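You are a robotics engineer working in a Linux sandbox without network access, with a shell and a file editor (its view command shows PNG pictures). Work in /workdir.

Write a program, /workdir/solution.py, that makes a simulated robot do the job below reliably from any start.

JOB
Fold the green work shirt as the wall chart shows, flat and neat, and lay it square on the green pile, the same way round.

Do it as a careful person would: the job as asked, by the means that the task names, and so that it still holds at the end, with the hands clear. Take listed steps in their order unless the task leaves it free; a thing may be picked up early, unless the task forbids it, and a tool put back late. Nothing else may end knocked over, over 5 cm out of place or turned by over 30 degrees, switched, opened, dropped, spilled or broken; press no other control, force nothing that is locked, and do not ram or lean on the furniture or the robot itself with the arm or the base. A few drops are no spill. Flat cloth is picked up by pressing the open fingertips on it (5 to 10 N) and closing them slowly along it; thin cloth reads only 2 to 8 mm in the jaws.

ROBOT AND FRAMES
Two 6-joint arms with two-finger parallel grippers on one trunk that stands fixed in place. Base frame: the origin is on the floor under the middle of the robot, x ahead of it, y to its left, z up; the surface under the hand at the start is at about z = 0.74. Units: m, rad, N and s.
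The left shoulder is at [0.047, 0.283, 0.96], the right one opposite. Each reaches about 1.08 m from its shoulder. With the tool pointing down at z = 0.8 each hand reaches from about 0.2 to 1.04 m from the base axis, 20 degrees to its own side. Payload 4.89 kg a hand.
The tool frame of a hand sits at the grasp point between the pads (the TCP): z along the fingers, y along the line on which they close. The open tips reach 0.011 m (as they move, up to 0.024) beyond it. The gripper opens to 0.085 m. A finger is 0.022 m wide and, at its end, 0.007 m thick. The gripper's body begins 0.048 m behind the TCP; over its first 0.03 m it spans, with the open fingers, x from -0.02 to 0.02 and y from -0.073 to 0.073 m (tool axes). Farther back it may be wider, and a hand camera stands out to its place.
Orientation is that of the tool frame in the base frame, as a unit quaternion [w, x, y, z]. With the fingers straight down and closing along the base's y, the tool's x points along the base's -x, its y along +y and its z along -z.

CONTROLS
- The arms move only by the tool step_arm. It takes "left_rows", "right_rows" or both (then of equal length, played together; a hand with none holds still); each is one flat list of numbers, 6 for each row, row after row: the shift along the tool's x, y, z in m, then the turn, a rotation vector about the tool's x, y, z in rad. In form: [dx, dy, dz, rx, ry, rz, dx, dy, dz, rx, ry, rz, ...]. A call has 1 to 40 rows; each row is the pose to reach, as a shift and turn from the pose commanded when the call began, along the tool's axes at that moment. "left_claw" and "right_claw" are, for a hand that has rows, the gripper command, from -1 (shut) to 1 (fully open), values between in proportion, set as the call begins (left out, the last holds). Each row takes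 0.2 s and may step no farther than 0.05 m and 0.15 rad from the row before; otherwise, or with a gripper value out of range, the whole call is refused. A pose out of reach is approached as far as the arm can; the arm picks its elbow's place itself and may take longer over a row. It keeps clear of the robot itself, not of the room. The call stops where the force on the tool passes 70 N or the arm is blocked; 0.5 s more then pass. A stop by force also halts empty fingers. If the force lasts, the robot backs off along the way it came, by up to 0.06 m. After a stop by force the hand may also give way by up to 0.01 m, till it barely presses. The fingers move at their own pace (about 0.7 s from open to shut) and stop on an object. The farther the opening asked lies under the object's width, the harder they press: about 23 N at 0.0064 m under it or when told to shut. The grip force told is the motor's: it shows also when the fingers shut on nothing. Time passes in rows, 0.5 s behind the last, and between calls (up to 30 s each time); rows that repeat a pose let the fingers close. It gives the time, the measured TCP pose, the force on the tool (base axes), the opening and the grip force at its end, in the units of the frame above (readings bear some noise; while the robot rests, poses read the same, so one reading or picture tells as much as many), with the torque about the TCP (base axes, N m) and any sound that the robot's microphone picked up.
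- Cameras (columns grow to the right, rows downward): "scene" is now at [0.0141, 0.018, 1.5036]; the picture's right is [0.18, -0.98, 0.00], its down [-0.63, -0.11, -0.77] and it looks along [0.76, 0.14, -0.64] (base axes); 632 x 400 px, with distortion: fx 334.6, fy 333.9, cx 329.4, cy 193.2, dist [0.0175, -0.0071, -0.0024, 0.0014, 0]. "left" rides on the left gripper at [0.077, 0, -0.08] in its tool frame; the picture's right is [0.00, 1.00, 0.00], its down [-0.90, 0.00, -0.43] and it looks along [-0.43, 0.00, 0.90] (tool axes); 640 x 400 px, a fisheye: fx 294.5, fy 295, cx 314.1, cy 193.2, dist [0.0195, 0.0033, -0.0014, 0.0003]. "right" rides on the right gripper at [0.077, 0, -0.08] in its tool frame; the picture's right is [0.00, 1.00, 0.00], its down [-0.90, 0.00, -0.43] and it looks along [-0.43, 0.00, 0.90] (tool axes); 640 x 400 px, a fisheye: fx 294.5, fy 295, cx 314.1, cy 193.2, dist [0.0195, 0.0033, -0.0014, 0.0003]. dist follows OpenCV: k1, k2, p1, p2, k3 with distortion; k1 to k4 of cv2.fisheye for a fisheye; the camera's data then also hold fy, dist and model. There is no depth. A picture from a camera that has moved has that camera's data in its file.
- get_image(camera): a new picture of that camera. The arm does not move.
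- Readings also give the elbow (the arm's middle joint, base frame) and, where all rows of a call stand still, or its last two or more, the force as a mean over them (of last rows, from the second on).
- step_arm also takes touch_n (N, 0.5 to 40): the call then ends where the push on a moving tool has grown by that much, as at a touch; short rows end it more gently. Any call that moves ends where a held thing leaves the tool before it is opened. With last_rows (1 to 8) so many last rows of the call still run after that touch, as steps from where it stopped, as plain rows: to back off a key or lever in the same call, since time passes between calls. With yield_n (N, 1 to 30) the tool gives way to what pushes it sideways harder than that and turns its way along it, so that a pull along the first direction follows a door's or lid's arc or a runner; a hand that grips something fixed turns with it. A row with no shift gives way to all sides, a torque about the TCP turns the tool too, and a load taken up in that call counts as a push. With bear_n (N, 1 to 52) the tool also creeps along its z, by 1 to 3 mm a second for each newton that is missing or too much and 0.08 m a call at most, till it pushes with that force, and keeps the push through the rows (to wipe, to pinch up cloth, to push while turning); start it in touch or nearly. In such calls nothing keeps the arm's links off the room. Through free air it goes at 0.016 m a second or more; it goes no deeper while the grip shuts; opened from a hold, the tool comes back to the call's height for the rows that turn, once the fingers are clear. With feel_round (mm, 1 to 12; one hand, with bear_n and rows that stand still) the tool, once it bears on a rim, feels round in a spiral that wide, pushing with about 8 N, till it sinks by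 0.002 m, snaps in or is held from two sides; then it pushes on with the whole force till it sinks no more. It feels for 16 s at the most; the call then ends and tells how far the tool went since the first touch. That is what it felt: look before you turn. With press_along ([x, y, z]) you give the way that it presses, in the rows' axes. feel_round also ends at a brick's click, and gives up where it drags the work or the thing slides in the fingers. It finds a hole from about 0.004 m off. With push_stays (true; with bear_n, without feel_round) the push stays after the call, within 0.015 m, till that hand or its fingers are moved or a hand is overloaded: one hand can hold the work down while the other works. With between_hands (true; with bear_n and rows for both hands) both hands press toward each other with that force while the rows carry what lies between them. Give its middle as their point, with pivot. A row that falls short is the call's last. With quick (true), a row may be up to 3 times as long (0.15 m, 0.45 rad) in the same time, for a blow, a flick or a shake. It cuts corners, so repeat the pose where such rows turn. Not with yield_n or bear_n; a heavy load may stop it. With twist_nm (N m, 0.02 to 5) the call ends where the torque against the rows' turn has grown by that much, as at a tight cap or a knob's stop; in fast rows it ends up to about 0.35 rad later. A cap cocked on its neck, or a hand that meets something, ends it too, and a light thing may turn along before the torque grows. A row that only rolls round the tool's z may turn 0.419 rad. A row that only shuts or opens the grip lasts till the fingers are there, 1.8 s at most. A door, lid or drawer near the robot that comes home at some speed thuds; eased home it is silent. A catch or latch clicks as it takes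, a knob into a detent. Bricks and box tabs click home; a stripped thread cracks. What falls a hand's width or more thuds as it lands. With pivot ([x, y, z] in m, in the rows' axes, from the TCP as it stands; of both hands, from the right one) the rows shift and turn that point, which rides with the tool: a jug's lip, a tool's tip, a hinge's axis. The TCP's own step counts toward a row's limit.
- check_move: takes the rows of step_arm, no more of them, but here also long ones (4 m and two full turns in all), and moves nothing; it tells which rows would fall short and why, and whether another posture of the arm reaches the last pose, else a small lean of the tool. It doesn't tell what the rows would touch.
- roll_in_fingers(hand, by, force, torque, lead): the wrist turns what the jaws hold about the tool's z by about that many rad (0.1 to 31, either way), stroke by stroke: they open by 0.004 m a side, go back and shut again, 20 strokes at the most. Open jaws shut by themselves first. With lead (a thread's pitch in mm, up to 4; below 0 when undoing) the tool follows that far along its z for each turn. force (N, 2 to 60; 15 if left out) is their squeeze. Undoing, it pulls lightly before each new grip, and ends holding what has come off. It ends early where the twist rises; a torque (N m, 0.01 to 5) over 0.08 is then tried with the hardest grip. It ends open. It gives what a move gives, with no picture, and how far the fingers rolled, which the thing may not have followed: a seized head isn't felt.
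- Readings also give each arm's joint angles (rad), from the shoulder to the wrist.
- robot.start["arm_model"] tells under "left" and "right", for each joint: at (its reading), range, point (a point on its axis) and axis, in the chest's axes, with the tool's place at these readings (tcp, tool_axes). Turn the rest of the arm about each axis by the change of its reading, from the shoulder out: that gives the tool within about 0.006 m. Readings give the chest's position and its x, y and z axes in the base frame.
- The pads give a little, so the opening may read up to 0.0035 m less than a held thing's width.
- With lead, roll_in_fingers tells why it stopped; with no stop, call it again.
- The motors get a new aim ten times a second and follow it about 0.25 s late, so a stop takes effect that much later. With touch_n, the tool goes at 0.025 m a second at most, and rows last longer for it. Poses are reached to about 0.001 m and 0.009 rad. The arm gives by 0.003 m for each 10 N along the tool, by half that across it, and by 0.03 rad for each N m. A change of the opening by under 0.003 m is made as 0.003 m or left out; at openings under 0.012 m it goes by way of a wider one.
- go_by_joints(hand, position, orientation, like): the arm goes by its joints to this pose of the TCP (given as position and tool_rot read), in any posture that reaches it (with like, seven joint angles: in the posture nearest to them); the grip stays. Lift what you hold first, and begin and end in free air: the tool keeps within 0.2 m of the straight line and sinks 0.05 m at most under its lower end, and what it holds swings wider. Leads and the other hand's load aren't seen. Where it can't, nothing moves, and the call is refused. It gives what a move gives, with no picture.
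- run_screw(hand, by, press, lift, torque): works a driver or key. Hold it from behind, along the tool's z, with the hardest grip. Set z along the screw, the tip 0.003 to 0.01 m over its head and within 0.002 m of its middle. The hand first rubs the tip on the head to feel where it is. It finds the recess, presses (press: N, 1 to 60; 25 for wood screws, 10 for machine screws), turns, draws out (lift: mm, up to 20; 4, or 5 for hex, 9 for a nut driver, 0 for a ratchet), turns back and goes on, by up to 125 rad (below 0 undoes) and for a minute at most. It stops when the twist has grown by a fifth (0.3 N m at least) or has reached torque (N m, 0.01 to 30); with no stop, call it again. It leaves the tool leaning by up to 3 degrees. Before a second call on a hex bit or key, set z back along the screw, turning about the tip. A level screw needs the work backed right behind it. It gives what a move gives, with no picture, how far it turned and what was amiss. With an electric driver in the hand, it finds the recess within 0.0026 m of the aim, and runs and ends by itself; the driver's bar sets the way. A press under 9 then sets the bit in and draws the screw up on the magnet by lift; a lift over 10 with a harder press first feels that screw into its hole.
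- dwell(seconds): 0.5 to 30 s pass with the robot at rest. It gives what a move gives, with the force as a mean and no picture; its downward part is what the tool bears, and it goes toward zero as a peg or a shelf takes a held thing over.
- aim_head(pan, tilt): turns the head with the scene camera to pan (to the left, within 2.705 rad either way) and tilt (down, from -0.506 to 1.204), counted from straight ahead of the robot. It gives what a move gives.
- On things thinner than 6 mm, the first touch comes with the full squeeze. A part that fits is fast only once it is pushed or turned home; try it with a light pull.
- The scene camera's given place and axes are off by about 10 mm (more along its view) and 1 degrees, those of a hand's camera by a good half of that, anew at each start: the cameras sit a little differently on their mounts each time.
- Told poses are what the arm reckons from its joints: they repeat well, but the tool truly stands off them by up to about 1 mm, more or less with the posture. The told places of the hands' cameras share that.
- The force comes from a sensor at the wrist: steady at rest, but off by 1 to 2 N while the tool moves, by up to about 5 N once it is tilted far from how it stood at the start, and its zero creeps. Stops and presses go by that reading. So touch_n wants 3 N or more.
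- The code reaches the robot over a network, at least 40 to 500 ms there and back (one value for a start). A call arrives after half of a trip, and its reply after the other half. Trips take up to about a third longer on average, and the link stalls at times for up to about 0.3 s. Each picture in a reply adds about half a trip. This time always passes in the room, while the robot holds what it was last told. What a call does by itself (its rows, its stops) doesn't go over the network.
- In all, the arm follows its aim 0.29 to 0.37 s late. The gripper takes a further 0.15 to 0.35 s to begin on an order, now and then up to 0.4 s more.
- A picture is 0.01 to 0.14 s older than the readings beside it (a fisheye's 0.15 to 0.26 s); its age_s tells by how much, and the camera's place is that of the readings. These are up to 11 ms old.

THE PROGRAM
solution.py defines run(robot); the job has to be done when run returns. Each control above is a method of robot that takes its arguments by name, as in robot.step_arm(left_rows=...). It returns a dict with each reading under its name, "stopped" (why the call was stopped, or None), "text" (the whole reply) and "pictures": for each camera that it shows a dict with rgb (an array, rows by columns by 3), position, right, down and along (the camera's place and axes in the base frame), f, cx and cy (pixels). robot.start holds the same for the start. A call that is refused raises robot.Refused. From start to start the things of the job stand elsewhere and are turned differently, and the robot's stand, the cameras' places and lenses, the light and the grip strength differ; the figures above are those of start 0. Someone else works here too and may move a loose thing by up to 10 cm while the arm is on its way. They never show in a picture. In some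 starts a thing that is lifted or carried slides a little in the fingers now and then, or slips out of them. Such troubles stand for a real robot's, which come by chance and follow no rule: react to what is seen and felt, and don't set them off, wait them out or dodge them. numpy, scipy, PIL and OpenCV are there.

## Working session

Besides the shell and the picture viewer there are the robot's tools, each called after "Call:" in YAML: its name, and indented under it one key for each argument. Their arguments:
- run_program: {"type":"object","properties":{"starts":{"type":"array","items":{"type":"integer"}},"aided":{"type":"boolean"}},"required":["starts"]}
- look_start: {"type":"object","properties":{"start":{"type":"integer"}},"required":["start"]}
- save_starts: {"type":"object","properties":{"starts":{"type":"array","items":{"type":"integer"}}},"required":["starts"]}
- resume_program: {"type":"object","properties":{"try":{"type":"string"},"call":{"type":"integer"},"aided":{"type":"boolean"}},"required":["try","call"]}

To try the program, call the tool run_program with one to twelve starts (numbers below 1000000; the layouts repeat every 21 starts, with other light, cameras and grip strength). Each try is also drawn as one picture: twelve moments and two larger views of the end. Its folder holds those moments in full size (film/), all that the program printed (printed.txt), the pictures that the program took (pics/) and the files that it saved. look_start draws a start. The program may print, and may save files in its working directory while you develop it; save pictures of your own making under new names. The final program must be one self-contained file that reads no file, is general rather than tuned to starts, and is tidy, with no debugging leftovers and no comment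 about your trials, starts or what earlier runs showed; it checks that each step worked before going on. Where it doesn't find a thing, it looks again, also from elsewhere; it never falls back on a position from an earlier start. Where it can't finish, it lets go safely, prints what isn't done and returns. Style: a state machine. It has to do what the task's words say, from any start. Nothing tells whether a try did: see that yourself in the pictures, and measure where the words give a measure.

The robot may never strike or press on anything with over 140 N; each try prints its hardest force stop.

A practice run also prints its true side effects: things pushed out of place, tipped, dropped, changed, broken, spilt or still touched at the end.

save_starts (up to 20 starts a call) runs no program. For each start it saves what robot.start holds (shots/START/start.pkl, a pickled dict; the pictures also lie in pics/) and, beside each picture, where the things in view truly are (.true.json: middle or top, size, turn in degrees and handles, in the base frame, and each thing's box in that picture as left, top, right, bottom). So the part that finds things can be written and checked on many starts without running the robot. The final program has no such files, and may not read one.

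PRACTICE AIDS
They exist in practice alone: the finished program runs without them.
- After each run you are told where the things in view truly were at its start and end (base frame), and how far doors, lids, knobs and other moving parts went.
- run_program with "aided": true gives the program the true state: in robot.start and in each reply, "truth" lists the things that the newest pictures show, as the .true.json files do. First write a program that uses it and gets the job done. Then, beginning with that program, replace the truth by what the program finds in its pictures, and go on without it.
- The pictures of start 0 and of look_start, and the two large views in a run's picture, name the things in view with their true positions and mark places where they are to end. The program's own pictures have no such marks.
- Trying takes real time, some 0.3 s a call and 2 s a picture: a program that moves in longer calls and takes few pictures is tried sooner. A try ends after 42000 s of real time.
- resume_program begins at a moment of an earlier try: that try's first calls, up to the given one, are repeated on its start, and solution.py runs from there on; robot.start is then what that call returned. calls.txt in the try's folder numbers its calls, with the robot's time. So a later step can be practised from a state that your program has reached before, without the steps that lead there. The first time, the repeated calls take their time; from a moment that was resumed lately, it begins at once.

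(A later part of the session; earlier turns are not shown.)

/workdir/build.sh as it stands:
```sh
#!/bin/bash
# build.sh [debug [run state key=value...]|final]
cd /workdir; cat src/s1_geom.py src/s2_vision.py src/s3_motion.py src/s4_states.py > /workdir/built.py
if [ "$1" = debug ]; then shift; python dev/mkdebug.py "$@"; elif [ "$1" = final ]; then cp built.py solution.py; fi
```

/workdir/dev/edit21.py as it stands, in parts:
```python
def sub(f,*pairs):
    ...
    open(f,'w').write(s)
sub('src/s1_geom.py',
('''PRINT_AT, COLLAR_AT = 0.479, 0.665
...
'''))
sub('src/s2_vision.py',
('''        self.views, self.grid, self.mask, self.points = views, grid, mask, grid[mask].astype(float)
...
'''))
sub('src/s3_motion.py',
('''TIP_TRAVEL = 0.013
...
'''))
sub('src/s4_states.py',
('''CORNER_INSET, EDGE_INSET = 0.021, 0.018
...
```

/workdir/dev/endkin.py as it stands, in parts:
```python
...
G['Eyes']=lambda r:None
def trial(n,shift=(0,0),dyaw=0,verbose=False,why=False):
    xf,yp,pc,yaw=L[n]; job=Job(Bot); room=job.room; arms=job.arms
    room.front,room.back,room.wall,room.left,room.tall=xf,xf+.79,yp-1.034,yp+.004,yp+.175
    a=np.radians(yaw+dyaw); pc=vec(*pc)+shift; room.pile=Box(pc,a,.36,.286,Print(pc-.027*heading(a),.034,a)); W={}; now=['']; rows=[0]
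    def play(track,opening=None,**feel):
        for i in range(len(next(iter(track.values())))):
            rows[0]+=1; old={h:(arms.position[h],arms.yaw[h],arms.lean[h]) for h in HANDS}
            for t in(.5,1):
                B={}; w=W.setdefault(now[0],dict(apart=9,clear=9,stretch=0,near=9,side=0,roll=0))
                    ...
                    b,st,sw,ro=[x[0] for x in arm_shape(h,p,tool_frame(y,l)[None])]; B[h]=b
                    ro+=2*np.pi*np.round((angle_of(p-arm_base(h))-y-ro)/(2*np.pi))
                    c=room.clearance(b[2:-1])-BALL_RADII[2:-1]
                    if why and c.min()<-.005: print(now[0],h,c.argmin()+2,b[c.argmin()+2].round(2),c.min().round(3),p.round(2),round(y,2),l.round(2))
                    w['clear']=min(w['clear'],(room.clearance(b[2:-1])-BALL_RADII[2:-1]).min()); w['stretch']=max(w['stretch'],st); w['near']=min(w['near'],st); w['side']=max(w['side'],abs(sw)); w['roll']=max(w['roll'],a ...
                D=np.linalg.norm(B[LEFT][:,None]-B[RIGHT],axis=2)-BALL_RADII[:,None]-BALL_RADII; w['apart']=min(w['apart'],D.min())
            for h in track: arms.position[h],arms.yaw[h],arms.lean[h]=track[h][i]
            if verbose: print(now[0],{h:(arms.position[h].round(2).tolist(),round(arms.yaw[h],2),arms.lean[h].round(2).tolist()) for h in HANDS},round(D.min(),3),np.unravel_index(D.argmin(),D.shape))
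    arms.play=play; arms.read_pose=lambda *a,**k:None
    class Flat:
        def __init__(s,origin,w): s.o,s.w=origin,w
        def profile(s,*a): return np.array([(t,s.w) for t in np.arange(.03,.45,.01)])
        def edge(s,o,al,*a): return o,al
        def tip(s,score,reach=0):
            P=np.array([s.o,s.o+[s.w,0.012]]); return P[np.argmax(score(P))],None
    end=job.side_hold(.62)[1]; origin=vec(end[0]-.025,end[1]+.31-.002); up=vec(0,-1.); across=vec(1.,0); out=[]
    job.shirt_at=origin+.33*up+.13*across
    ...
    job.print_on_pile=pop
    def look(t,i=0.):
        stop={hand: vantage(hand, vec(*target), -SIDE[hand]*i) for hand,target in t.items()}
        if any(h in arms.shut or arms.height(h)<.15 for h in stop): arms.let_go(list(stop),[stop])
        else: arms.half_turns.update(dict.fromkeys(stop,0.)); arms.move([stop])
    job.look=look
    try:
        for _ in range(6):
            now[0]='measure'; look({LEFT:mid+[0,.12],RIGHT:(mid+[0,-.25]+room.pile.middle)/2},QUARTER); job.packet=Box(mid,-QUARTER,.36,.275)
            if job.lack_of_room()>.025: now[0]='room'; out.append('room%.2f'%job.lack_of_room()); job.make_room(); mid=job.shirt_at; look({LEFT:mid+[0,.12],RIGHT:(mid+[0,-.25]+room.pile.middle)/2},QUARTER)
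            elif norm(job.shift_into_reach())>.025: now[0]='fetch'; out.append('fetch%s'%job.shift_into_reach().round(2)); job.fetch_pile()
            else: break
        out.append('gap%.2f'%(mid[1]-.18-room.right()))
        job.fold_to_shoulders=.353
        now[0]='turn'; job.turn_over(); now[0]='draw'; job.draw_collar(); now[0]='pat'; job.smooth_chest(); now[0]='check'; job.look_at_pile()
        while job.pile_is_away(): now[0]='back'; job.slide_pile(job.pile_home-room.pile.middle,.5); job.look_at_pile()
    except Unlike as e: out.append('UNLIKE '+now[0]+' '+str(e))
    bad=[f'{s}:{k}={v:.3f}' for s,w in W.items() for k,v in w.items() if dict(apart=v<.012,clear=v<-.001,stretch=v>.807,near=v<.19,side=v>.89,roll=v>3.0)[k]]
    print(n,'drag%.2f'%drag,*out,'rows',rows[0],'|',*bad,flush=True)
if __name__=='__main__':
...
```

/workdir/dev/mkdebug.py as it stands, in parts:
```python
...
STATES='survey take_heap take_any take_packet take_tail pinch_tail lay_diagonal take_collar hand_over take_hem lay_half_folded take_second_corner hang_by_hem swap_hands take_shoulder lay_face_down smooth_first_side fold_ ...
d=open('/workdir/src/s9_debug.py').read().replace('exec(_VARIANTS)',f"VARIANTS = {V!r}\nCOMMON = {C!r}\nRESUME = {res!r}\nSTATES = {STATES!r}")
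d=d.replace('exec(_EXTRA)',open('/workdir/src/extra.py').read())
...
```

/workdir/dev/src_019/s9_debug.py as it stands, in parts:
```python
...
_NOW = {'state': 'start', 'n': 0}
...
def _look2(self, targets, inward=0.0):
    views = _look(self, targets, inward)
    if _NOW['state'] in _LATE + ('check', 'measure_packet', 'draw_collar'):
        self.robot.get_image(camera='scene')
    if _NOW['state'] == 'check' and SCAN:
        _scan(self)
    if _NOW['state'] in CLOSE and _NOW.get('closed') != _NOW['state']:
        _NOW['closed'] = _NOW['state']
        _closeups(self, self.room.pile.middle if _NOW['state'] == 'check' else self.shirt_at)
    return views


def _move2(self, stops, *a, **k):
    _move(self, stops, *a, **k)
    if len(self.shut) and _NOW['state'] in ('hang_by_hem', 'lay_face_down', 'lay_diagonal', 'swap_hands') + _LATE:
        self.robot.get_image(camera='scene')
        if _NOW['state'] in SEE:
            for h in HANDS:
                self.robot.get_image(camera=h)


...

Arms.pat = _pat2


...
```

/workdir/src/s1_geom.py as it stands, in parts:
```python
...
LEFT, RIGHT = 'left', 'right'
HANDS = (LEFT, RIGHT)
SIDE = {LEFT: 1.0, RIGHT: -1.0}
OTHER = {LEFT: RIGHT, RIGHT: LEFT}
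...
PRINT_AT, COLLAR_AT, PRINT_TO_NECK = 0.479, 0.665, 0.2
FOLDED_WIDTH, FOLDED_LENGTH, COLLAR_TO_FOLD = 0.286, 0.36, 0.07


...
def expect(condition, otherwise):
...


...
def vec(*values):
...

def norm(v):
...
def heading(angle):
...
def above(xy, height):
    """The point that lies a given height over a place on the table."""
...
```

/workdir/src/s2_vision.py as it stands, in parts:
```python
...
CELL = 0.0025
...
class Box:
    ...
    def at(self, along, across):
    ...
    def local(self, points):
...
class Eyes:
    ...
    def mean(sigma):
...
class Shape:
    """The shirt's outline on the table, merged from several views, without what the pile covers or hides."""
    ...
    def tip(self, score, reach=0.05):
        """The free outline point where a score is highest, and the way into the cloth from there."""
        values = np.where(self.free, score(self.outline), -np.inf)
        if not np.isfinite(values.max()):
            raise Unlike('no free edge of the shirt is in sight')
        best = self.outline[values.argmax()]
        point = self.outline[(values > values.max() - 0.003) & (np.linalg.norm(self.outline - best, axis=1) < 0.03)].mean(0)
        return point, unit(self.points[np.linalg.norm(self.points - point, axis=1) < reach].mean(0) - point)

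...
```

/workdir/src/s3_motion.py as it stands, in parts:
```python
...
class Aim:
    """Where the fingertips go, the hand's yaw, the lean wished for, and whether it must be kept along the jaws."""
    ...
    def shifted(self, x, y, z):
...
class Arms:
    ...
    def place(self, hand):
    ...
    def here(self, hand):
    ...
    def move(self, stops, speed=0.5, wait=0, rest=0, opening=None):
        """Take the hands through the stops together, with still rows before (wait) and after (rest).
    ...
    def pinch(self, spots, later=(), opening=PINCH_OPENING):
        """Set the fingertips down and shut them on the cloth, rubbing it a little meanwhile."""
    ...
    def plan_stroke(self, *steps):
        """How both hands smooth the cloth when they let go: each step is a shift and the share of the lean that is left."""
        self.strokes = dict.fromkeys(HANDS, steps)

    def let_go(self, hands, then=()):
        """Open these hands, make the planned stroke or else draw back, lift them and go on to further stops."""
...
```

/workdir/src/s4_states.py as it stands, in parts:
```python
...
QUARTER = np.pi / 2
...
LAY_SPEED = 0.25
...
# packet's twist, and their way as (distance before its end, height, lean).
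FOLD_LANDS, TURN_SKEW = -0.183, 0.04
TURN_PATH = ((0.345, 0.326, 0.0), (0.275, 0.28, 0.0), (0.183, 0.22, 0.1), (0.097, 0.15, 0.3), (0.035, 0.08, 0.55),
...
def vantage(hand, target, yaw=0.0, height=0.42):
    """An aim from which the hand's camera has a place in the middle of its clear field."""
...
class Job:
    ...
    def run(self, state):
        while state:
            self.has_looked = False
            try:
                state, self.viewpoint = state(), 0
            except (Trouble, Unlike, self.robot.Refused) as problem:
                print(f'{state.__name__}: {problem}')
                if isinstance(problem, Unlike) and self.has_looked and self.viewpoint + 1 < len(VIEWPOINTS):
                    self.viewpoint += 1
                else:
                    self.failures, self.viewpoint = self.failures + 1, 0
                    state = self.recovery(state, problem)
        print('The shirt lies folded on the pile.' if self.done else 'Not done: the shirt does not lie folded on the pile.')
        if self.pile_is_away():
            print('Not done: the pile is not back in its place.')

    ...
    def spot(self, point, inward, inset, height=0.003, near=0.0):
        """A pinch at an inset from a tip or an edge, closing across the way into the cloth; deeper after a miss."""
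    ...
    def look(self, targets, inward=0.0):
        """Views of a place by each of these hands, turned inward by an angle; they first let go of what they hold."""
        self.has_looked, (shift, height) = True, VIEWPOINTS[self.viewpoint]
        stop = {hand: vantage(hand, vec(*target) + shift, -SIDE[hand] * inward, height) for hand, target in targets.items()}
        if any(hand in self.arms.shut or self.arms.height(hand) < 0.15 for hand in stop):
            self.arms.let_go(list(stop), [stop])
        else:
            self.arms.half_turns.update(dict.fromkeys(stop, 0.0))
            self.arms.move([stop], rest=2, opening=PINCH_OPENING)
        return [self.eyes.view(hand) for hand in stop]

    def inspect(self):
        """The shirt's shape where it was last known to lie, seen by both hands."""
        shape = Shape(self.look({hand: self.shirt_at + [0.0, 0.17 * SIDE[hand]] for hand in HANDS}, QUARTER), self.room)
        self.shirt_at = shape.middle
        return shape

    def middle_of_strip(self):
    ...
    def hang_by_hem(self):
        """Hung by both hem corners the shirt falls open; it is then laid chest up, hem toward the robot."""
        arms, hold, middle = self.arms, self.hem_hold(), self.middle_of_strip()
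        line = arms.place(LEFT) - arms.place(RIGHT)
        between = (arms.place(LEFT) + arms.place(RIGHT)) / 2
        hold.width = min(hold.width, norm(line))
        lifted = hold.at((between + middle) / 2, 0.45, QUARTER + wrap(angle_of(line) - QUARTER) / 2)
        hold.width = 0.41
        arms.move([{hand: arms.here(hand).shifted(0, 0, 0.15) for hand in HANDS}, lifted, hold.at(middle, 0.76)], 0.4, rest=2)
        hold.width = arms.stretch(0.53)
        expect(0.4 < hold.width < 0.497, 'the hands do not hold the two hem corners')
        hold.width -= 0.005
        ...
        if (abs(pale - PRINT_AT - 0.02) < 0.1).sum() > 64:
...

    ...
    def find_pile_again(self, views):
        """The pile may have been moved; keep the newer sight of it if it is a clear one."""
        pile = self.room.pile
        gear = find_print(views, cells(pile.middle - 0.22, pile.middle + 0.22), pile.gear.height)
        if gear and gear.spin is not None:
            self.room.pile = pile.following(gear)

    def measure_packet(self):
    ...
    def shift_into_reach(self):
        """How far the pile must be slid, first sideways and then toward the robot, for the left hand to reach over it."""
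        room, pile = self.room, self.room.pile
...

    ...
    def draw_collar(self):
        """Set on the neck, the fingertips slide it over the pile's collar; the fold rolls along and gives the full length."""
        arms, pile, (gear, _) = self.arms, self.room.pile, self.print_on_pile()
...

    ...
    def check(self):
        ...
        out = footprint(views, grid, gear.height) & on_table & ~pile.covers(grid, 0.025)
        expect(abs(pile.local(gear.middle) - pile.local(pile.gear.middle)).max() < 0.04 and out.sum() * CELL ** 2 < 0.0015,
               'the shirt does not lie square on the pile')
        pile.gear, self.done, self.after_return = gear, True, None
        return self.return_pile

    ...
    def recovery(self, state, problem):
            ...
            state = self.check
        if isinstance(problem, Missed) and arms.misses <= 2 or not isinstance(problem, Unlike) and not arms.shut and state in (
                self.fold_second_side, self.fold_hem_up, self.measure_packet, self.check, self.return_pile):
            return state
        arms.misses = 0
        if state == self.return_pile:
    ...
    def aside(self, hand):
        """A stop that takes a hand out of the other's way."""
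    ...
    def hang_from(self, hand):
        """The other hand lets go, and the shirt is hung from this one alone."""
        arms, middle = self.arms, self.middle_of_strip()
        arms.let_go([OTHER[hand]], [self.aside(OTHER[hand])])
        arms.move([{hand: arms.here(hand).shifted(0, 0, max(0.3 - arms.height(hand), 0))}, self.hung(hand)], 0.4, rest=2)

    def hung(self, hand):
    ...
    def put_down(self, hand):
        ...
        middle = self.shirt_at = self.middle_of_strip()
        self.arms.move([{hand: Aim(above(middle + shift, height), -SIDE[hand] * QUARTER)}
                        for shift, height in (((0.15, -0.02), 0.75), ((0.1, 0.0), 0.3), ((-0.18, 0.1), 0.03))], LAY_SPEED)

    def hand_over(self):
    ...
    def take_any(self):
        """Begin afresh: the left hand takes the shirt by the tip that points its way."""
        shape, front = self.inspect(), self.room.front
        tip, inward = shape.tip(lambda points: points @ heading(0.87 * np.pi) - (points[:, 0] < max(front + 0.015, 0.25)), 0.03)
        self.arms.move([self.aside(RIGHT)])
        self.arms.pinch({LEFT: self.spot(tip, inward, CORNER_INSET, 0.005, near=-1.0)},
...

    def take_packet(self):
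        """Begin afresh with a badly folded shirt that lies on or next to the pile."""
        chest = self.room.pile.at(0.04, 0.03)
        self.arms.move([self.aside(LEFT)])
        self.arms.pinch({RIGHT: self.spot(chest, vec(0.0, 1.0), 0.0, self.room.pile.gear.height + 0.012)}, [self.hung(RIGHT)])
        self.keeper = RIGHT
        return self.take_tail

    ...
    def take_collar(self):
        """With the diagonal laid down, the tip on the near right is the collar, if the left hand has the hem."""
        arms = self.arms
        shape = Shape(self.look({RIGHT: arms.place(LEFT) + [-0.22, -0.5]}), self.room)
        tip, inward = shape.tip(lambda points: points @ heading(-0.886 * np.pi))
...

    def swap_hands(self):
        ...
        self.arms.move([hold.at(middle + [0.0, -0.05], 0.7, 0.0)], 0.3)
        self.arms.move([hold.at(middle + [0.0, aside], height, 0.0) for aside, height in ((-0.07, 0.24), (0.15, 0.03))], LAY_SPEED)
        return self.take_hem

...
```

```bash
cd /workdir; cat > dev/edit22.py <<'E'
exec(open('dev/edit21.py').read().split("sub('src/s1")[0])
sub('src/s1_geom.py',('0.286, 0.36, 0.07\n','0.286, 0.36, 0.077\n'))
sub('src/s2_vision.py',
('''        point = self.outline[(values > values.max() - 0.003) & (np.linalg.norm(self.outline - best, axis=1) < 0.03)].mean(0)
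''','''        near = np.linalg.norm(self.outline - best, axis=1) < 0.03
        point = self.outline[near & (values > values.max() - 0.003)].mean(0)
'''))
sub('src/s3_motion.py',
('''"""How both hands smooth the cloth when they let go: each step is a shift and the share of the lean that is left."""''',
 '''"""How both hands smooth the cloth as they let go: each step is a shift and the share of their lean left."""'''))
sub('src/s4_states.py',
('FOLD_LANDS, TURN_SKEW = -0.183','FOLD_LANDS, TURN_SKEW = -0.177'),
('''        print('The shirt lies folded on the pile.' if self.done else 'Not done: the shirt does not lie folded on the pile.')
''','''        print('Done: the shirt lies folded on the pile.' if self.done else 'Not done: folding the shirt onto the pile.')
'''),
('''            print('Not done: the pile is not back in its place.')''','''            print('Not done: putting the pile back in its place.')'''),
('''        stop = {hand: vantage(hand, vec(*target) + shift, -SIDE[hand] * inward, height) for hand, target in targets.items()}
''','''        stop = {hand: vantage(hand, target + shift, -SIDE[hand] * inward, height) for hand, target in targets.items()}
'''),
('''        shape = Shape(self.look({hand: self.shirt_at + [0.0, 0.17 * SIDE[hand]] for hand in HANDS}, QUARTER), self.room)
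''','''        views = self.look({hand: self.shirt_at + [0.0, 0.17 * SIDE[hand]] for hand in HANDS}, QUARTER)
        shape = Shape(views, self.room)
'''),
('''        arms.move([{hand: arms.here(hand).shifted(0, 0, 0.15) for hand in HANDS}, lifted, hold.at(middle, 0.76)], 0.4, rest=2)
''','''        arms.move([{hand: arms.here(hand).shifted(0, 0, 0.15) for hand in HANDS}, lifted, hold.at(middle, 0.76)],
                  0.4, rest=2)
'''),
('''"""How far the pile must be slid, first sideways and then toward the robot, for the left hand to reach over it."""''',
 '''"""How far the pile must be slid, sideways and then toward the robot, for the left hand to reach over it."""'''),
('''"""Set on the neck, the fingertips slide it over the pile's collar; the fold rolls along and gives the full length."""''',
 '''"""Set on the neck, the fingertips slide it over the pile's collar, which gives the shirt its full length."""'''),
('''        expect(abs(pile.local(gear.middle) - pile.local(pile.gear.middle)).max() < 0.04 and out.sum() * CELL ** 2 < 0.0015,
               'the shirt does not lie square on the pile')
''','''        off = pile.local(gear.middle) - pile.local(pile.gear.middle)
        expect(abs(off).max() < 0.04 and out.sum() * CELL ** 2 < 0.0015, 'the shirt does not lie square on the pile')
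'''),
('''        if isinstance(problem, Missed) and arms.misses <= 2 or not isinstance(problem, Unlike) and not arms.shut and state in (
                self.fold_second_side, self.fold_hem_up, self.measure_packet, self.check, self.return_pile):
            return state
''','''        if isinstance(problem, Missed) and arms.misses <= 2:
            return state
        if not isinstance(problem, Unlike) and not arms.shut and state in (
                self.fold_second_side, self.fold_hem_up, self.measure_packet, self.check, self.return_pile):
            return state
'''),
('''        arms.move([{hand: arms.here(hand).shifted(0, 0, max(0.3 - arms.height(hand), 0))}, self.hung(hand)], 0.4, rest=2)
''','''        lifted = arms.here(hand).shifted(0, 0, max(0.3 - arms.height(hand), 0))
        arms.move([{hand: lifted}, self.hung(hand)], 0.4, rest=2)
'''),
('''        arms, middle = self.arms, self.middle_of_strip()
        arms.let_go([OTHER''','''        arms = self.arms
        arms.let_go([OTHER'''),
('''        self.arms.move([{hand: Aim(above(middle + shift, height), -SIDE[hand] * QUARTER)}
                        for shift, height in (((0.15, -0.02), 0.75), ((0.1, 0.0), 0.3), ((-0.18, 0.1), 0.03))], LAY_SPEED)
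''','''        way = (((0.15, -0.02), 0.75), ((0.1, 0.0), 0.3), ((-0.18, 0.1), 0.03))
        self.arms.move([{hand: Aim(above(middle + shift, height), -SIDE[hand] * QUARTER)} for shift, height in way],
                       LAY_SPEED)
'''),
('''        shape, front = self.inspect(), self.room.front
        tip, inward = shape.tip(lambda points: points @ heading(0.87 * np.pi) - (points[:, 0] < max(front + 0.015, 0.25)), 0.03)
''','''        shape, nearest = self.inspect(), max(self.room.front + 0.015, 0.25)
        tip, inward = shape.tip(lambda points: points @ heading(0.87 * np.pi) - (points[:, 0] < nearest), 0.03)
'''),
('''        chest = self.room.pile.at(0.04, 0.03)
        self.arms.move([self.aside(LEFT)])
        self.arms.pinch({RIGHT: self.spot(chest, vec(0.0, 1.0), 0.0, self.room.pile.gear.height + 0.012)}, [self.hung(RIGHT)])
''','''        pile = self.room.pile
        chest = self.spot(pile.at(0.04, 0.03), vec(0.0, 1.0), 0.0, pile.gear.height + 0.012)
        self.arms.move([self.aside(LEFT)])
        self.arms.pinch({RIGHT: chest}, [self.hung(RIGHT)])
'''),
('''        self.arms.move([hold.at(middle + [0.0, aside], height, 0.0) for aside, height in ((-0.07, 0.24), (0.15, 0.03))], LAY_SPEED)
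''','''        self.arms.move([hold.at(middle + [0.0, -0.07], 0.24, 0.0), hold.at(middle + [0.0, 0.15], 0.03, 0.0)], LAY_SPEED)
'''),
)
sub('src/s9_debug.py',
('''    if len(self.shut) and _NOW['state'] in (''','''    if False and len(self.shut) and _NOW['state'] in ('''),
('''Arms.pat = _pat2
''',''),
('''    if _NOW['state'] in _LATE + ('check', 'measure_packet', 'draw_collar'):
''','''    if not self.arms.shut and _NOW['state'] in _LATE + ('check', 'measure_packet', 'draw_collar'):
'''))
E
python dev/edit22.py && ./build.sh && awk 'length>120{print FILENAME":"FNR": "length": "$0}' built.py; cat > src/variants.py <<'E'
COMMON=dict(LAX=('width','one side in','first side','on top','on the pile','shoulders do'),END_ON=('check','measure_packet','fold_hem_up','fold_second_side','smooth_first_side'),STOP_AT=340,UNTIL=('take_any','take_tail'),BEGIN=None,SCAN=True,CLOSE=(),FORCE=None,SEE=())
V={}
E
cd sim; sed -n 1,116p go.py | head -70; time ./four.sh "1" "14" "over={'MOST_FAILURES':0}" film=0
```

```text
"""go.py starts [key=value ...]: run the sources in my simulator. begin=/until= state names, every= film period, view="""
import sys,time,subprocess,traceback,io,contextlib,copy
from world import *
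STATES='survey take_heap take_any take_packet take_tail pinch_tail lay_diagonal take_collar hand_over take_hem lay_half_folded take_second_corner hang_by_hem swap_hands take_shoulder lay_face_down smooth_first_side fold_second_side fold_hem_up measure_packet make_room fetch_pile turn_over smooth_chest check return_pile clear_up'.split()
TAB=(-.222,.016)
class Until(BaseException): pass
def freeze(o,G):
    if type(o).__name__ in G and isinstance(G[type(o).__name__],type) and type(o).__module__=='builtins' or type(o).__name__ in('Box','Print','Room','Arms','Eyes','View','Job','Hold','Aim'):
        return ('__obj__',type(o).__name__,{k:freeze(v,G) for k,v in o.__dict__.items() if k not in('robot','room','shape') and not callable(v)})
    if type(o) is dict: return {k:freeze(v,G) for k,v in o.items()}
    return o
def thaw(o,G):
    if isinstance(o,tuple) and len(o)==3 and isinstance(o[0],str) and o[0]=='__obj__':
        x=G[o[1]].__new__(G[o[1]]); x.__dict__.update({k:thaw(v,G) for k,v in o[2].items()}); return x
    if type(o) is dict: return {k:thaw(v,G) for k,v in o.items()}
    return o
def folds(s):
    c=s.c; x=c.x[:,:2]; uv=c.uv; out=[]
    a,b=c.at(0,.36),c.at(0,.62); up=unit(x[b]-x[a]); ac=left_of(up)
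    for y in(.03,.2,.36,.5,.6):
        k=np.where(abs(uv[:,1]-y)<.012)[0]; r=x[k]@ac; out.append('%.0f..%.0f(%.0f)'%(uv[k[r.argmin()],0]*1000,uv[k[r.argmax()],0]*1000,np.ptp(r)*1000))
    t=x@up; return ' '.join(out)+' len %.0f top %.0f'%(np.ptp(t)*1000,(c.x[:,2].max()-.74)*1000)
def trial(n,cheat=True,slips=(),seed=None,par={},over={},verbose=True,film=True,mut=.5,begin=None,until=None,every=0,view='top',zoom=1.6,tag='',skip=0,lax=True,debug=False):
    G={}; exec(compile(''.join(open('/workdir/src/'+f).read() for f in('s1_geom.py','s2_vision.py','s3_motion.py','s4_states.py')),'/workdir/built.py','exec'),G); G.update(over)
    if debug:
        os.chdir('/tmp'); G={}; exec(compile(open('/workdir/solution.py').read(),'/workdir/solution.py','exec'),G); lax=False
    if lax:
        def expect(c,m):
            if not c:
                print('       UNLIKE',m)
                if not any(k in m for k in('width','one side in','first side','shoulders do')): raise G['Unlike'](m)
        G['expect']=expect
    out='/tmp/sim%d%s'%(n,tag); os.makedirs(out,exist_ok=True); s=Sim(n,out=out,seed=seed,par=par,mut=mut); J=G['Job']; job=J(s); log=[]
    if begin:
        sd,jd,rd=pickle.load(open(f'{out}/{begin}.pkl','rb')); s.__dict__.update(sd); s.film=[]; s.warn=[]; job.__dict__.update(thaw(jd,G).__dict__); job.room=job.arms.room=thaw(rd,G); job.arms.robot=job.eyes.robot=s
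        s.par.update(par); s.mut=mut; s.boxes()
    s.slips=list(slips); t00=s.t
    def centre(): x=s.c.x[:,:3]; return (x.max(0)+x.min(0))/2
    if every:
        tick=s.tick; nxt=[s.t+skip]
        def tk():
            tick()
            if s.t>=nxt[0] and s.quiet<5:
                nxt[0]=s.t+every
                for v in view.split(','): s.snap(log[-1],v,at=centre(),zoom=zoom)
        s.tick=tk
    def wrapstate(name):
        f=getattr(J,name)
        def g(self,*a):
            if name not in log and name!=begin and name!='survey' and not debug:
                pickle.dump(({k:v for k,v in s.__dict__.items() if not callable(v) and k not in('film','ray','wood','start')},freeze(job,G),freeze(job.room,G)),open(f'{out}/{name}.pkl','wb'))
            if verbose: print('%6.1f %s'%(s.t,name),folds(s) if name in('smooth_first_side','fold_second_side','fold_hem_up','turn_over') else s.score() if name=='check' else '')
            if name==until and log: raise Until
            log.append(name)
            try: return f(self,*a)
            finally:
                if film and not every and name not in('survey','take_heap'): s.snap(name)
        g.__name__=name; setattr(J,name,g)
    for name in STATES:
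        if hasattr(J,name): wrapstate(name)
    if begin: J.survey=lambda self:getattr(self,begin)
    ld=J.lay_doubled; J.lay_doubled=lambda self,least:ld(self,least*.9)
    st=G['Arms'].stretch; fresh=[1] if begin and begin not in('take_heap','lay_half_folded') else []
    def stretch(self,most):
        if cheat and log[-1]=='lay_half_folded' and not fresh:
            fresh.append(1); s.cheating=False; c=s.c; a,b=vec(*TAB),vec(0,.50); c.w[:]=1; c.v[:]=0
            pl,pr=[s.pose[h][0]+s.pose[h][1][:,2]*.018 for h in HANDS]; e=unit(b-a); t=(c.uv-a)@e/norm(b-a); r=(c.uv-a)@left_of(e)
            E=pr-pl; N=unit(np.cross([0,0,1],E)); c.x[:,:3]=pl+t[:,None]*E+np.outer(r*.6,N)+np.outer(-.8*abs(r)-.10*np.sin(np.pi*np.clip(t,0,1)),[0,0,1]); c.p[:]=c.x
            for h,uv in((LEFT,a),(RIGHT,b)):
                k=np.where(np.linalg.norm(c.uv-uv,axis=1)<.018)[0]; p,R=s.pose[h]; c.w[k]=0; q=(c.x[k,:3]-p)@R
       stretch 0.517 {'left': array([-0.226,  0.024]), 'right': array([0.   , 0.499])}
       stretch 0.457 {'left': array([-0.238,  0.   ]), 'right': array([0.238, 0.   ])}
       stretch 0.602 {'left': array([-0.238,  0.   ]), 'right': array([-0.15 ,  0.625])}
  89.7 smooth_first_side -190..238(388) -190..238(411) -142..238(377) -142..360(463) -142..190(313) len 631 top 46
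 103.5 fold_second_side -190..238(425) -190..238(404) -142..238(376) -142..360(474) -142..238(319) len 622 top 47
       UNLIKE the shirt does not lie face down with one side in
 120.1 fold_hem_up -190..48(235) -190..71(235) -142..95(228) -142..119(256) -142..166(247) len 633 top 72
       UNLIKE the shoulders do not lie flat
 175.3 turn_over -190..71(249) -190..95(231) -214..119(259) -142..143(282) -142..143(274) len 312 top 69
 233.7 check BAD up=1 size 231x285 fill 0.87 edges(n,f,r,l) [-46. -82.  -8.   6.] yaw 6.7 collar -13 bump 37 t=234 rub 0.0 home [-0.227  0.274]
Done: the shirt lies folded on the pile.
1 return_pile BAD up=1 size 232x285 fill 0.87 edges(n,f,r,l) [-46. -81.  -8.   6.] yaw 6.7 collar -13 bump 38 t=276 rub 0.0 home [-0.004  0.007] wall 53 []
       stretch 0.517 {'left': array([-0.226,  0.024]), 'right': array([0.   , 0.499])}
       stretch 0.456 {'left': array([-0.238,  0.   ]), 'right': array([0.238, 0.   ])}
       stretch 0.612 {'left': array([-0.238,  0.   ]), 'right': array([-0.15 ,  0.625])}
  83.8 smooth_first_side -166..238(404) -166..238(403) -166..238(403) -166..333(475) -142..238(372) len 654 top 91
  97.7 fold_second_side -190..238(391) -166..238(399) -166..238(403) -166..333(475) -142..238(371) len 651 top 93
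 115.3 fold_hem_up -166..95(260) -166..95(261) -166..95(259) -166..95(239) -166..71(236) len 650 top 62
       UNLIKE the shoulders do not lie flat
 136.9 turn_over -166..95(216) -166..119(248) -166..95(250) -166..95(261) -166..95(261) len 315 top 80
 192.8 check BAD up=1 size 275x279 fill 0.92 edges(n,f,r,l) [-32. -54.  13. -16.] yaw 3.6 collar -43 bump 32 t=193 rub 0.0 home [0. 0.]
Done: the shirt lies folded on the pile.
14 return_pile BAD up=1 size 275x279 fill 0.92 edges(n,f,r,l) [-32. -54.  13. -16.] yaw 3.6 collar -43 bump 32 t=199 rub 0.0 home [0. 0.] wall 36 []
real	0m55.277s
user	1m19.162s
sys	0m0.913s
```

```bash
cd /workdir; ./build.sh debug; python -c "
import ast;ast.parse(open('solution.py').read())"; cp -r src dev/src_021; cd sim; python go.py 5 debug=True film=0 2>&1 | tail -5 | cut -c1-200; grep -c '^#' /tmp/log.txt; grep -o 'rows=[0-9]*' /tmp/log.txt | sort | uniq -c
```

```text
starts []
 187.1 check BAD up=1 size 257x268 fill 0.91 edges(n,f,r,l) [-45. -50. -16.   4.] yaw 6.3 collar 8 bump 47 t=187 rub 0.0 home [0. 0.]
 200.0 return_pile 
Done: the shirt lies folded on the pile.
room [-0.    -0.01   0.02   0.004  0.179] pile [0.    0.001] -0.002
5 return_pile BAD up=1 size 257x268 fill 0.91 edges(n,f,r,l) [-45. -50. -16.   4.] yaw 6.3 collar 8 bump 47 t=201 rub 0.0 home [0. 0.] wall 34 ['overstretch 2 @125.8', 'ARMS COLLIDE @147.1']
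108
     30 rows=0
      7 rows=1
      6 rows=10
      5 rows=11
      8 rows=3
      4 rows=4
      4 rows=5
     11 rows=6
     12 rows=7
      9 rows=8
     12 rows=9
```

```bash
cd /workdir; grep -n "=====\|pinch\|UNLIKE" /tmp/log.txt | tail -22 | cut -c1-200; grep -A2 "t=14[5-9]" /tmp/log.txt | cut -c1-160; cd dev; python endkin.py "range(21)"
```

```text
21:     pinch {'left': ([0.435, 0.017, 0.744], 0.16), 'right': ([0.684, 0.103, 0.752], 3.45)}
28:===== lay_half_folded 15.839999999999751
45:===== take_second_corner 27.259999999999508
51:     pinch {'right': ([0.434, 0.06, 0.743], -0.29)}
58:===== hang_by_hem 38.980000000000494
80:===== take_shoulder 54.340000000002895
86:     pinch {'right': ([0.822, 0.078, 0.743], 3.14)}
93:===== lay_face_down 66.040000000004
113:===== smooth_first_side 81.20000000000098
117:     pinch {'left': ([0.417, 0.328, 0.744], -1.61)}
128:===== fold_second_side 95.05999999999823
138:     pinch {'left': ([0.721, 0.326, 0.743], -1.52), 'right': ([0.825, -0.151, 0.743], 1.38)}
151:===== fold_hem_up 112.07999999999484
158:     pinch {'left': ([0.374, 0.33, 0.745], 0.06), 'right': ([0.562, 0.326, 0.745], 0.06)}
171:===== measure_packet 127.75999999999172
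181:UNLIKE the shoulders do not lie flat
182:===== turn_over 133.19999999999433
183:     pinch {'left': ([0.379, -0.056, 0.745], -0.02), 'right': ([0.601, -0.061, 0.745], -0.02)}
205:===== draw_collar 153.36000000000465
215:===== smooth_chest 158.3600000000072
252:===== check 187.1000000000219
274:===== return_pile 199.50000000002825
#74 turn_over step_arm rows=9 {'left_claw': -1.0, 'quick': True, 'right_claw': -1.0} t=145.8600000000008 wall=29 stopped=None
     left [0.2752, -0.0648, 1.1548] F [0.0, 0.0, -0.8] w 0.008
     right [0.3967, -0.2413, 1.1552] F [0.0, 0.0, -0.8] w 0.0075
#75 turn_over step_arm rows=9 {'left_claw': -1.0, 'quick': True, 'right_claw': -1.0} t=148.5600000000022 wall=30 stopped=None
     left [0.1531, -0.2651, 1.1283] F [-0.6, -6.3, -0.9] w 0.008
     right [0.1299, -0.4985, 1.123] F [0.6, 6.3, -0.7] w 0.0075Traceback (most recent call last):
  File "/workdir/dev/endkin.py", line 67, in <module>
    for n in eval(sys.argv[1]): trial(n,**o)
                                ~~~~~^^^^^^^
  File "/workdir/dev/endkin.py", line 42, in trial
    job.fold_hem_up(); mid=job.shirt_at.copy(); drag=mid[1]-(origin[1]-.485)
    ~~~~~~~~~~~~~~~^^
  File "<string>", line 1154, in fold_hem_up
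  File "/workdir/dev/endkin.py", line 39, in inspect
    arms.move([{hand: vantage(hand, job.shirt_at + [0.0, 0.17 * SIDE[hand]], -SIDE[hand]*QUARTER) for hand in HANDS}]); now[0]='hem'
    ~~~~~~~~~^^^^^^^^^^^^^^^^^^^^^^^^^^^^^^^^^^^^^^^^^^^^^^^^^^^^^^^^^^^^^^^^^^^^^^^^^^^^^^^^^^^^^^^^^^^^^^^^^^^^^^^^^
  File "<string>", line 703, in move
Trouble: the left hand fell short of its aim
```

```bash
cd /workdir/dev; sed -i 's/arms.play=play; arms.read_pose=lambda \*a,\*\*k:None/arms.play=play; arms.read_pose=lambda *a,**k:None; arms.measured=lambda h:(arms.position[h],arms.frame(h))/' endkin.py; time python endkin.py "range(21)"
```

```text
0 drag0.28 room0.05 fetch[0.02 0.22] gap0.05 rows 283 | hem:clear=-0.013 fetch:clear=-0.006
1 drag0.31 fetch[-0.2   0.27] fetch[-0.24  0.02] gap0.02 rows 372 |
2 drag0.31 fetch[-0.05  0.22] gap0.04 rows 269 | turn:clear=-0.014 pat:clear=-0.019 check:clear=-0.014
3 drag0.20 room0.05 fetch[0.02 0.12] gap0.05 rows 281 |
4 drag0.14 gap0.05 rows 176 | hem:stretch=0.807
5 drag0.11 gap0.03 rows 178 |
6 drag0.21 room0.10 fetch[-0.02  0.24] fetch[-0.06  0.01] gap0.03 rows 351 | back:near=0.187
7 drag0.10 gap0.03 rows 179 | hem:stretch=0.807
8 drag0.20 fetch[0.01 0.11] gap0.05 rows 250 |
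9 drag0.31 fetch[-0.25  0.24] fetch[-0.23 -0.01] gap0.05 rows 362 |
10 drag0.15 gap0.05 rows 181 | pat:clear=-0.001
11 drag0.29 fetch[-0.17  0.14] fetch[-0.12 -0.02] gap0.05 rows 321 | turn:clear=-0.005
12 drag0.31 fetch[-0.06  0.23] fetch[-0.06  0.  ] gap0.03 rows 326 | back:near=0.188
13 drag0.11 gap0.10 rows 180 | turn:clear=-0.002
14 drag0.13 gap0.05 rows 178 |
15 drag0.20 room0.10 fetch[0.01 0.21] gap0.05 rows 293 |
16 drag0.19 fetch[-0.02  0.12] gap0.05 rows 249 | fetch:clear=-0.004
17 drag0.11 gap0.10 rows 183 | turn:clear=-0.007 pat:clear=-0.007
18 drag0.18 gap0.05 rows 176 | hem:clear=-0.013
19 drag0.22 fetch[-0.03  0.16] gap0.02 rows 253 |
20 drag0.18 fetch[-0.01  0.11] gap0.05 rows 254 |
real	0m50.188s
user	0m49.109s
sys	0m0.124s
```

```bash
cd /workdir/dev; sed -i 's/def trial(n,shift=(0,0),dyaw=0,verbose=False,why=False):/def trial(n,shift=(0,0),dyaw=0,verbose=False,why=False,pw=.275,pa=0):/; s/job.packet=Box(mid,-QUARTER,.36,.275)/job.packet=Box(mid,-QUARTER+pa,.36,pw)/' endkin.py; sed -i "s/    print(n,'drag%.2f'%drag,\*out,'rows',rows\[0\],'|',\*bad,flush=True)/    print(n,'drag%.2f'%drag,*out,'rows',rows[0],'turn apart %.3f'%W['turn']['apart'],'|',*bad,flush=True)/" endkin.py; python endkin.py "(5,14,17,7,10,13)" "dict(pw=.265)" & python endkin.py "(5,14,17,7,10,13)" "dict(pw=.28,pa=-.03)" > /tmp/b; wait; cat /tmp/b; python endkin.py "(5,)" "dict(pw=.278,pa=-.02,verbose=True)" | grep ^turn | cut -c1-200
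```

```text
5 drag0.11 gap0.03 rows 179 turn apart 0.024 |
14 drag0.13 gap0.05 rows 179 turn apart 0.019 | turn:clear=-0.002
17 drag0.11 gap0.10 rows 185 turn apart 0.029 | turn:clear=-0.002 pat:clear=-0.007
7 drag0.10 gap0.03 rows 177 turn apart 0.026 | hem:stretch=0.807
10 drag0.15 gap0.05 rows 182 turn apart 0.038 | pat:clear=-0.001
13 drag0.11 gap0.10 rows 181 turn apart 0.033 | turn:clear=-0.004
5 drag0.11 room0.03 gap0.05 rows 207 turn apart 0.037 |
14 drag0.13 gap0.05 rows 178 turn apart 0.027 |
17 drag0.11 gap0.10 rows 183 turn apart 0.037 | turn:clear=-0.005 pat:clear=-0.007
7 drag0.10 room0.03 gap0.05 rows 207 turn apart 0.039 | hem:stretch=0.807
10 drag0.15 gap0.05 rows 181 turn apart 0.045 | pat:clear=-0.001
13 drag0.11 gap0.10 rows 180 turn apart 0.041 |
turn {'left': ([0.48, 0.07, 1.11], np.float64(-1.31), [0.0, 0.05]), 'right': ([0.5, -0.29, 1.11], np.float64(1.83), [0.0, -0.03])} 0.24 (np.int64(12), np.int64(12))
turn {'left': ([0.46, 0.03, 1.06], np.float64(-1.05), [0.0, 0.03]), 'right': ([0.52, -0.26, 1.06], np.float64(2.09), [0.0, 0.0])} 0.188 (np.int64(12), np.int64(12))
turn {'left': ([0.44, -0.01, 1.0], np.float64(-0.8), [0.0, 0.05]), 'right': ([0.54, -0.23, 1.0], np.float64(2.35), [0.0, 0.03])} 0.124 (np.int64(12), np.int64(11))
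turn {'left': ([0.42, -0.05, 0.95], np.float64(-0.54), [0.0, 0.07]), 'right': ([0.56, -0.2, 0.95], np.float64(2.6), [0.0, 0.07])} 0.066 (np.int64(12), np.int64(11))
turn {'left': ([0.4, -0.09, 0.9], np.float64(-0.28), [0.0, 0.08]), 'right': ([0.58, -0.17, 0.9], np.float64(2.86), [-0.05, 0.08])} 0.034 (np.int64(12), np.int64(11))
turn {'left': ([0.38, -0.14, 0.85], np.float64(-0.02), [0.0, 0.1]), 'right': ([0.61, -0.14, 0.85], np.float64(3.12), [-0.1, 0.1])} 0.053 (np.int64(12), np.int64(11))
turn {'left': ([0.38, -0.14, 0.77], np.float64(-0.02), [0.0, 0.1]), 'right': ([0.61, -0.14, 0.77], np.float64(3.12), [-0.1, 0.1])} 0.053 (np.int64(12), np.int64(11))
turn {'left': ([0.38, -0.14, 0.74], np.float64(-0.02), [0.0, 0.1]), 'right': ([0.61, -0.14, 0.74], np.float64(3.12), [-0.1, 0.1])} 0.053 (np.int64(12), np.int64(11))
turn {'left': ([0.38, -0.14, 0.73], np.float64(-0.02), [0.0, 0.1]), 'right': ([0.61, -0.14, 0.73], np.float64(3.12), [-0.1, 0.1])} 0.053 (np.int64(12), np.int64(11))
turn {'left': ([0.38, -0.12, 0.77], np.float64(-0.02), [0.0, 0.07]), 'right': ([0.61, -0.13, 0.77], np.float64(3.12), [-0.1, 0.09])} 0.056 (np.int64(12), np.int64(11))
turn {'left': ([0.38, -0.11, 0.82], np.float64(-0.02), [0.0, 0.03]), 'right': ([0.61, -0.12, 0.82], np.float64(3.12), [-0.1, 0.08])} 0.06 (np.int64(12), np.int64(11))
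turn {'left': ([0.38, -0.1, 0.86], np.float64(-0.02), [0.0, 0.0]), 'right': ([0.61, -0.11, 0.86], np.float64(3.12), [-0.1, 0.07])} 0.064 (np.int64(12), np.int64(11))
turn {'left': ([0.38, -0.07, 0.9], np.float64(-0.02), [0.0, 0.0]), 'right': ([0.61, -0.07, 0.9], np.float64(3.12), [-0.1, 0.07])} 0.068 (np.int64(12), np.int64(11))
turn {'left': ([0.38, -0.03, 0.95], np.float64(-0.02), [0.0, 0.0]), 'right': ([0.61, -0.03, 0.95], np.float64(3.12), [-0.1, 0.07])} 0.071 (np.int64(12), np.int64(11))
turn {'left': ([0.38, 0.01, 0.99], np.float64(-0.02), [0.0, 0.0]), 'right': ([0.61, 0.01, 0.99], np.float64(3.12), [-0.1, 0.07])} 0.075 (np.int64(12), np.int64(11))
turn {'left': ([0.39, 0.05, 1.04], np.float64(-0.02), [0.0, 0.0]), 'right': ([0.61, 0.04, 1.04], np.float64(3.12), [-0.08, 0.09])} 0.075 (np.int64(12), np.int64(11))
turn {'left': ([0.39, 0.09, 1.08], np.float64(-0.02), [0.0, 0.0]), 'right': ([0.61, 0.08, 1.08], np.float64(3.12), [-0.06, 0.1])} 0.076 (np.int64(12), np.int64(11))
turn {'left': ([0.39, 0.12, 1.13], np.float64(-0.02), [0.0, 0.0]), 'right': ([0.61, 0.12, 1.13], np.float64(3.12), [-0.04, 0.11])} 0.077 (np.int64(12), np.int64(11))
turn {'left': ([0.37, 0.1, 1.13], np.float64(-0.15), [0.0, 0.0]), 'right': ([0.59, 0.07, 1.13], np.float64(2.99), [-0.02, 0.08])} 0.071 (np.int64(12), np.int64(11))
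turn {'left': ([0.36, 0.07, 1.13], np.float64(-0.28), [0.0, 0.0]), 'right': ([0.57, 0.01, 1.13], np.float64(2.86), [-0.01, 0.04])} 0.066 (np.int64(12), np.int64(11))
turn {'left': ([0.35, 0.04, 1.14], np.float64(-0.41), [0.0, 0.0]), 'right': ([0.54, -0.04, 1.14], np.float64(2.73), [0.0, 0.0])} 0.064 (np.int64(12), np.int64(11))
turn {'left': ([0.34, 0.01, 1.14], np.float64(-0.54), [0.0, 0.0]), 'right': ([0.52, -0.1, 1.14], np.float64(2.6), [0.0, 0.0])} 0.071 (np.int64(12), np.int64(11))
turn {'left': ([0.32, -0.02, 1.14], np.float64(-0.67), [0.0, 0.0]), 'right': ([0.5, -0.15, 1.14], np.float64(2.48), [0.0, 0.0])} 0.081 (np.int64(12), np.int64(11))
turn {'left': ([0.31, -0.05, 1.14], np.float64(-0.8), [0.0, 0.0]), 'right': ([0.47, -0.21, 1.14], np.float64(2.35), [0.0, 0.0])} 0.091 (np.int64(12), np.int64(11))
turn {'left': ([0.3, -0.07, 1.14], np.float64(-0.9), [0.0, 0.0]), 'right': ([0.44, -0.25, 1.14], np.float64(2.24), [0.0, 0.0])} 0.086 (np.int64(12), np.int64(11))
turn {'left': ([0.29, -0.1, 1.13], np.float64(-1.0), [0.0, 0.0]), 'right': ([0.41, -0.28, 1.13], np.float64(2.14), [0.0, 0.0])} 0.082 (np.int64(12), np.int64(11))
turn {'left': ([0.28, -0.13, 1.12], np.float64(-1.1), [0.0, 0.0]), 'right': ([0.37, -0.32, 1.12], np.float64(2.04), [0.0, 0.0])} 0.078 (np.int64(12), np.int64(11))
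turn {'left': ([0.27, -0.16, 1.12], np.float64(-1.2), [0.0, 0.0]), 'right': ([0.34, -0.35, 1.12], np.float64(1.94), [0.0, 0.0])} 0.073 (np.int64(12), np.int64(11))
turn {'left': ([0.25, -0.18, 1.12], np.float64(-1.31), [0.0, 0.0]), 'right': ([0.31, -0.39, 1.12], np.float64(1.84), [-0.14, -0.04])} 0.06 (np.int64(12), np.int64(11))
turn {'left': ([0.24, -0.21, 1.11], np.float64(-1.41), [0.0, 0.0]), 'right': ([0.27, -0.42, 1.11], np.float64(1.73), [-0.29, -0.08])} 0.052 (np.int64(12), np.int64(11))
turn {'left': ([0.23, -0.24, 1.1], np.float64(-1.51), [0.0, 0.0]), 'right': ([0.24, -0.46, 1.1], np.float64(1.63), [-0.43, -0.12])} 0.05 (np.int64(12), np.int64(11))
turn {'left': ([0.22, -0.27, 1.1], np.float64(-1.61), [0.0, 0.0]), 'right': ([0.21, -0.49, 1.1], np.float64(1.53), [-0.58, -0.16])} 0.052 (np.int64(12), np.int64(11))
turn {'left': ([0.22, -0.27, 1.1], np.float64(-1.61), [0.0, 0.0]), 'right': ([0.21, -0.49, 1.1], np.float64(1.53), [-0.58, -0.16])} 0.052 (np.int64(12), np.int64(11))
turn {'left': ([0.22, -0.27, 1.1], np.float64(-1.61), [0.0, 0.0]), 'right': ([0.21, -0.49, 1.1], np.float64(1.53), [-0.58, -0.16])} 0.052 (np.int64(12), np.int64(11))
turn {'left': ([0.24, -0.27, 1.08], np.float64(-1.61), [-0.01, -0.04]), 'right': ([0.23, -0.49, 1.08], np.float64(1.53), [-0.5, -0.14])} 0.055 (np.int64(12), np.int64(11))
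turn {'left': ([0.26, -0.27, 1.07], np.float64(-1.61), [-0.02, -0.08]), 'right': ([0.26, -0.49, 1.07], np.float64(1.53), [-0.42, -0.13])} 0.063 (np.int64(12), np.int64(11))
turn {'left': ([0.29, -0.27, 1.05], np.float64(-1.61), [-0.04, -0.11]), 'right': ([0.28, -0.49, 1.05], np.float64(1.53), [-0.34, -0.12])} 0.073 (np.int64(13), np.int64(11))
turn {'left': ([0.32, -0.27, 1.03], np.float64(-1.61), [-0.1, -0.11]), 'right': ([0.31, -0.49, 1.03], np.float64(1.53), [-0.27, -0.08])} 0.087 (np.int64(13), np.int64(11))
turn {'left': ([0.35, -0.27, 1.01], np.float64(-1.61), [-0.16, -0.11]), 'right': ([0.34, -0.49, 1.01], np.float64(1.53), [-0.19, -0.04])} 0.106 (np.int64(13), np.int64(11))
turn {'left': ([0.38, -0.27, 0.99], np.float64(-1.61), [-0.22, -0.1]), 'right': ([0.37, -0.49, 0.99], np.float64(1.53), [-0.12, 0.0])} 0.128 (np.int64(13), np.int64(11))
turn {'left': ([0.41, -0.27, 0.97], np.float64(-1.61), [-0.24, -0.07]), 'right': ([0.4, -0.49, 0.97], np.float64(1.53), [-0.16, 0.0])} 0.126 (np.int64(13), np.int64(11))
turn {'left': ([0.44, -0.27, 0.95], np.float64(-1.61), [-0.27, -0.03]), 'right': ([0.43, -0.49, 0.95], np.float64(1.53), [-0.2, 0.0])} 0.123 (np.int64(13), np.int64(11))
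turn {'left': ([0.47, -0.27, 0.92], np.float64(-1.61), [-0.3, -0.0]), 'right': ([0.46, -0.49, 0.92], np.float64(1.53), [-0.24, 0.0])} 0.119 (np.int64(12), np.int64(11))
turn {'left': ([0.49, -0.27, 0.9], np.float64(-1.61), [-0.35, -0.05]), 'right': ([0.48, -0.49, 0.9], np.float64(1.53), [-0.32, 0.0])} 0.13 (np.int64(13), np.int64(11))
turn {'left': ([0.51, -0.27, 0.88], np.float64(-1.61), [-0.4, -0.1]), 'right': ([0.5, -0.49, 0.88], np.float64(1.53), [-0.4, 0.0])} 0.14 (np.int64(13), np.int64(11))
turn {'left': ([0.53, -0.27, 0.85], np.float64(-1.61), [-0.46, -0.15]), 'right': ([0.52, -0.49, 0.85], np.float64(1.53), [-0.48, 0.0])} 0.151 (np.int64(13), np.int64(11))
turn {'left': ([0.55, -0.27, 0.83], np.float64(-1.61), [-0.49, -0.22]), 'right': ([0.54, -0.49, 0.83], np.float64(1.53), [-0.59, -0.08])} 0.147 (np.int64(13), np.int64(11))
turn {'left': ([0.56, -0.27, 0.81], np.float64(-1.61), [-0.52, -0.3]), 'right': ([0.55, -0.49, 0.81], np.float64(1.53), [-0.7, -0.16])} 0.145 (np.int64(13), np.int64(11))
```

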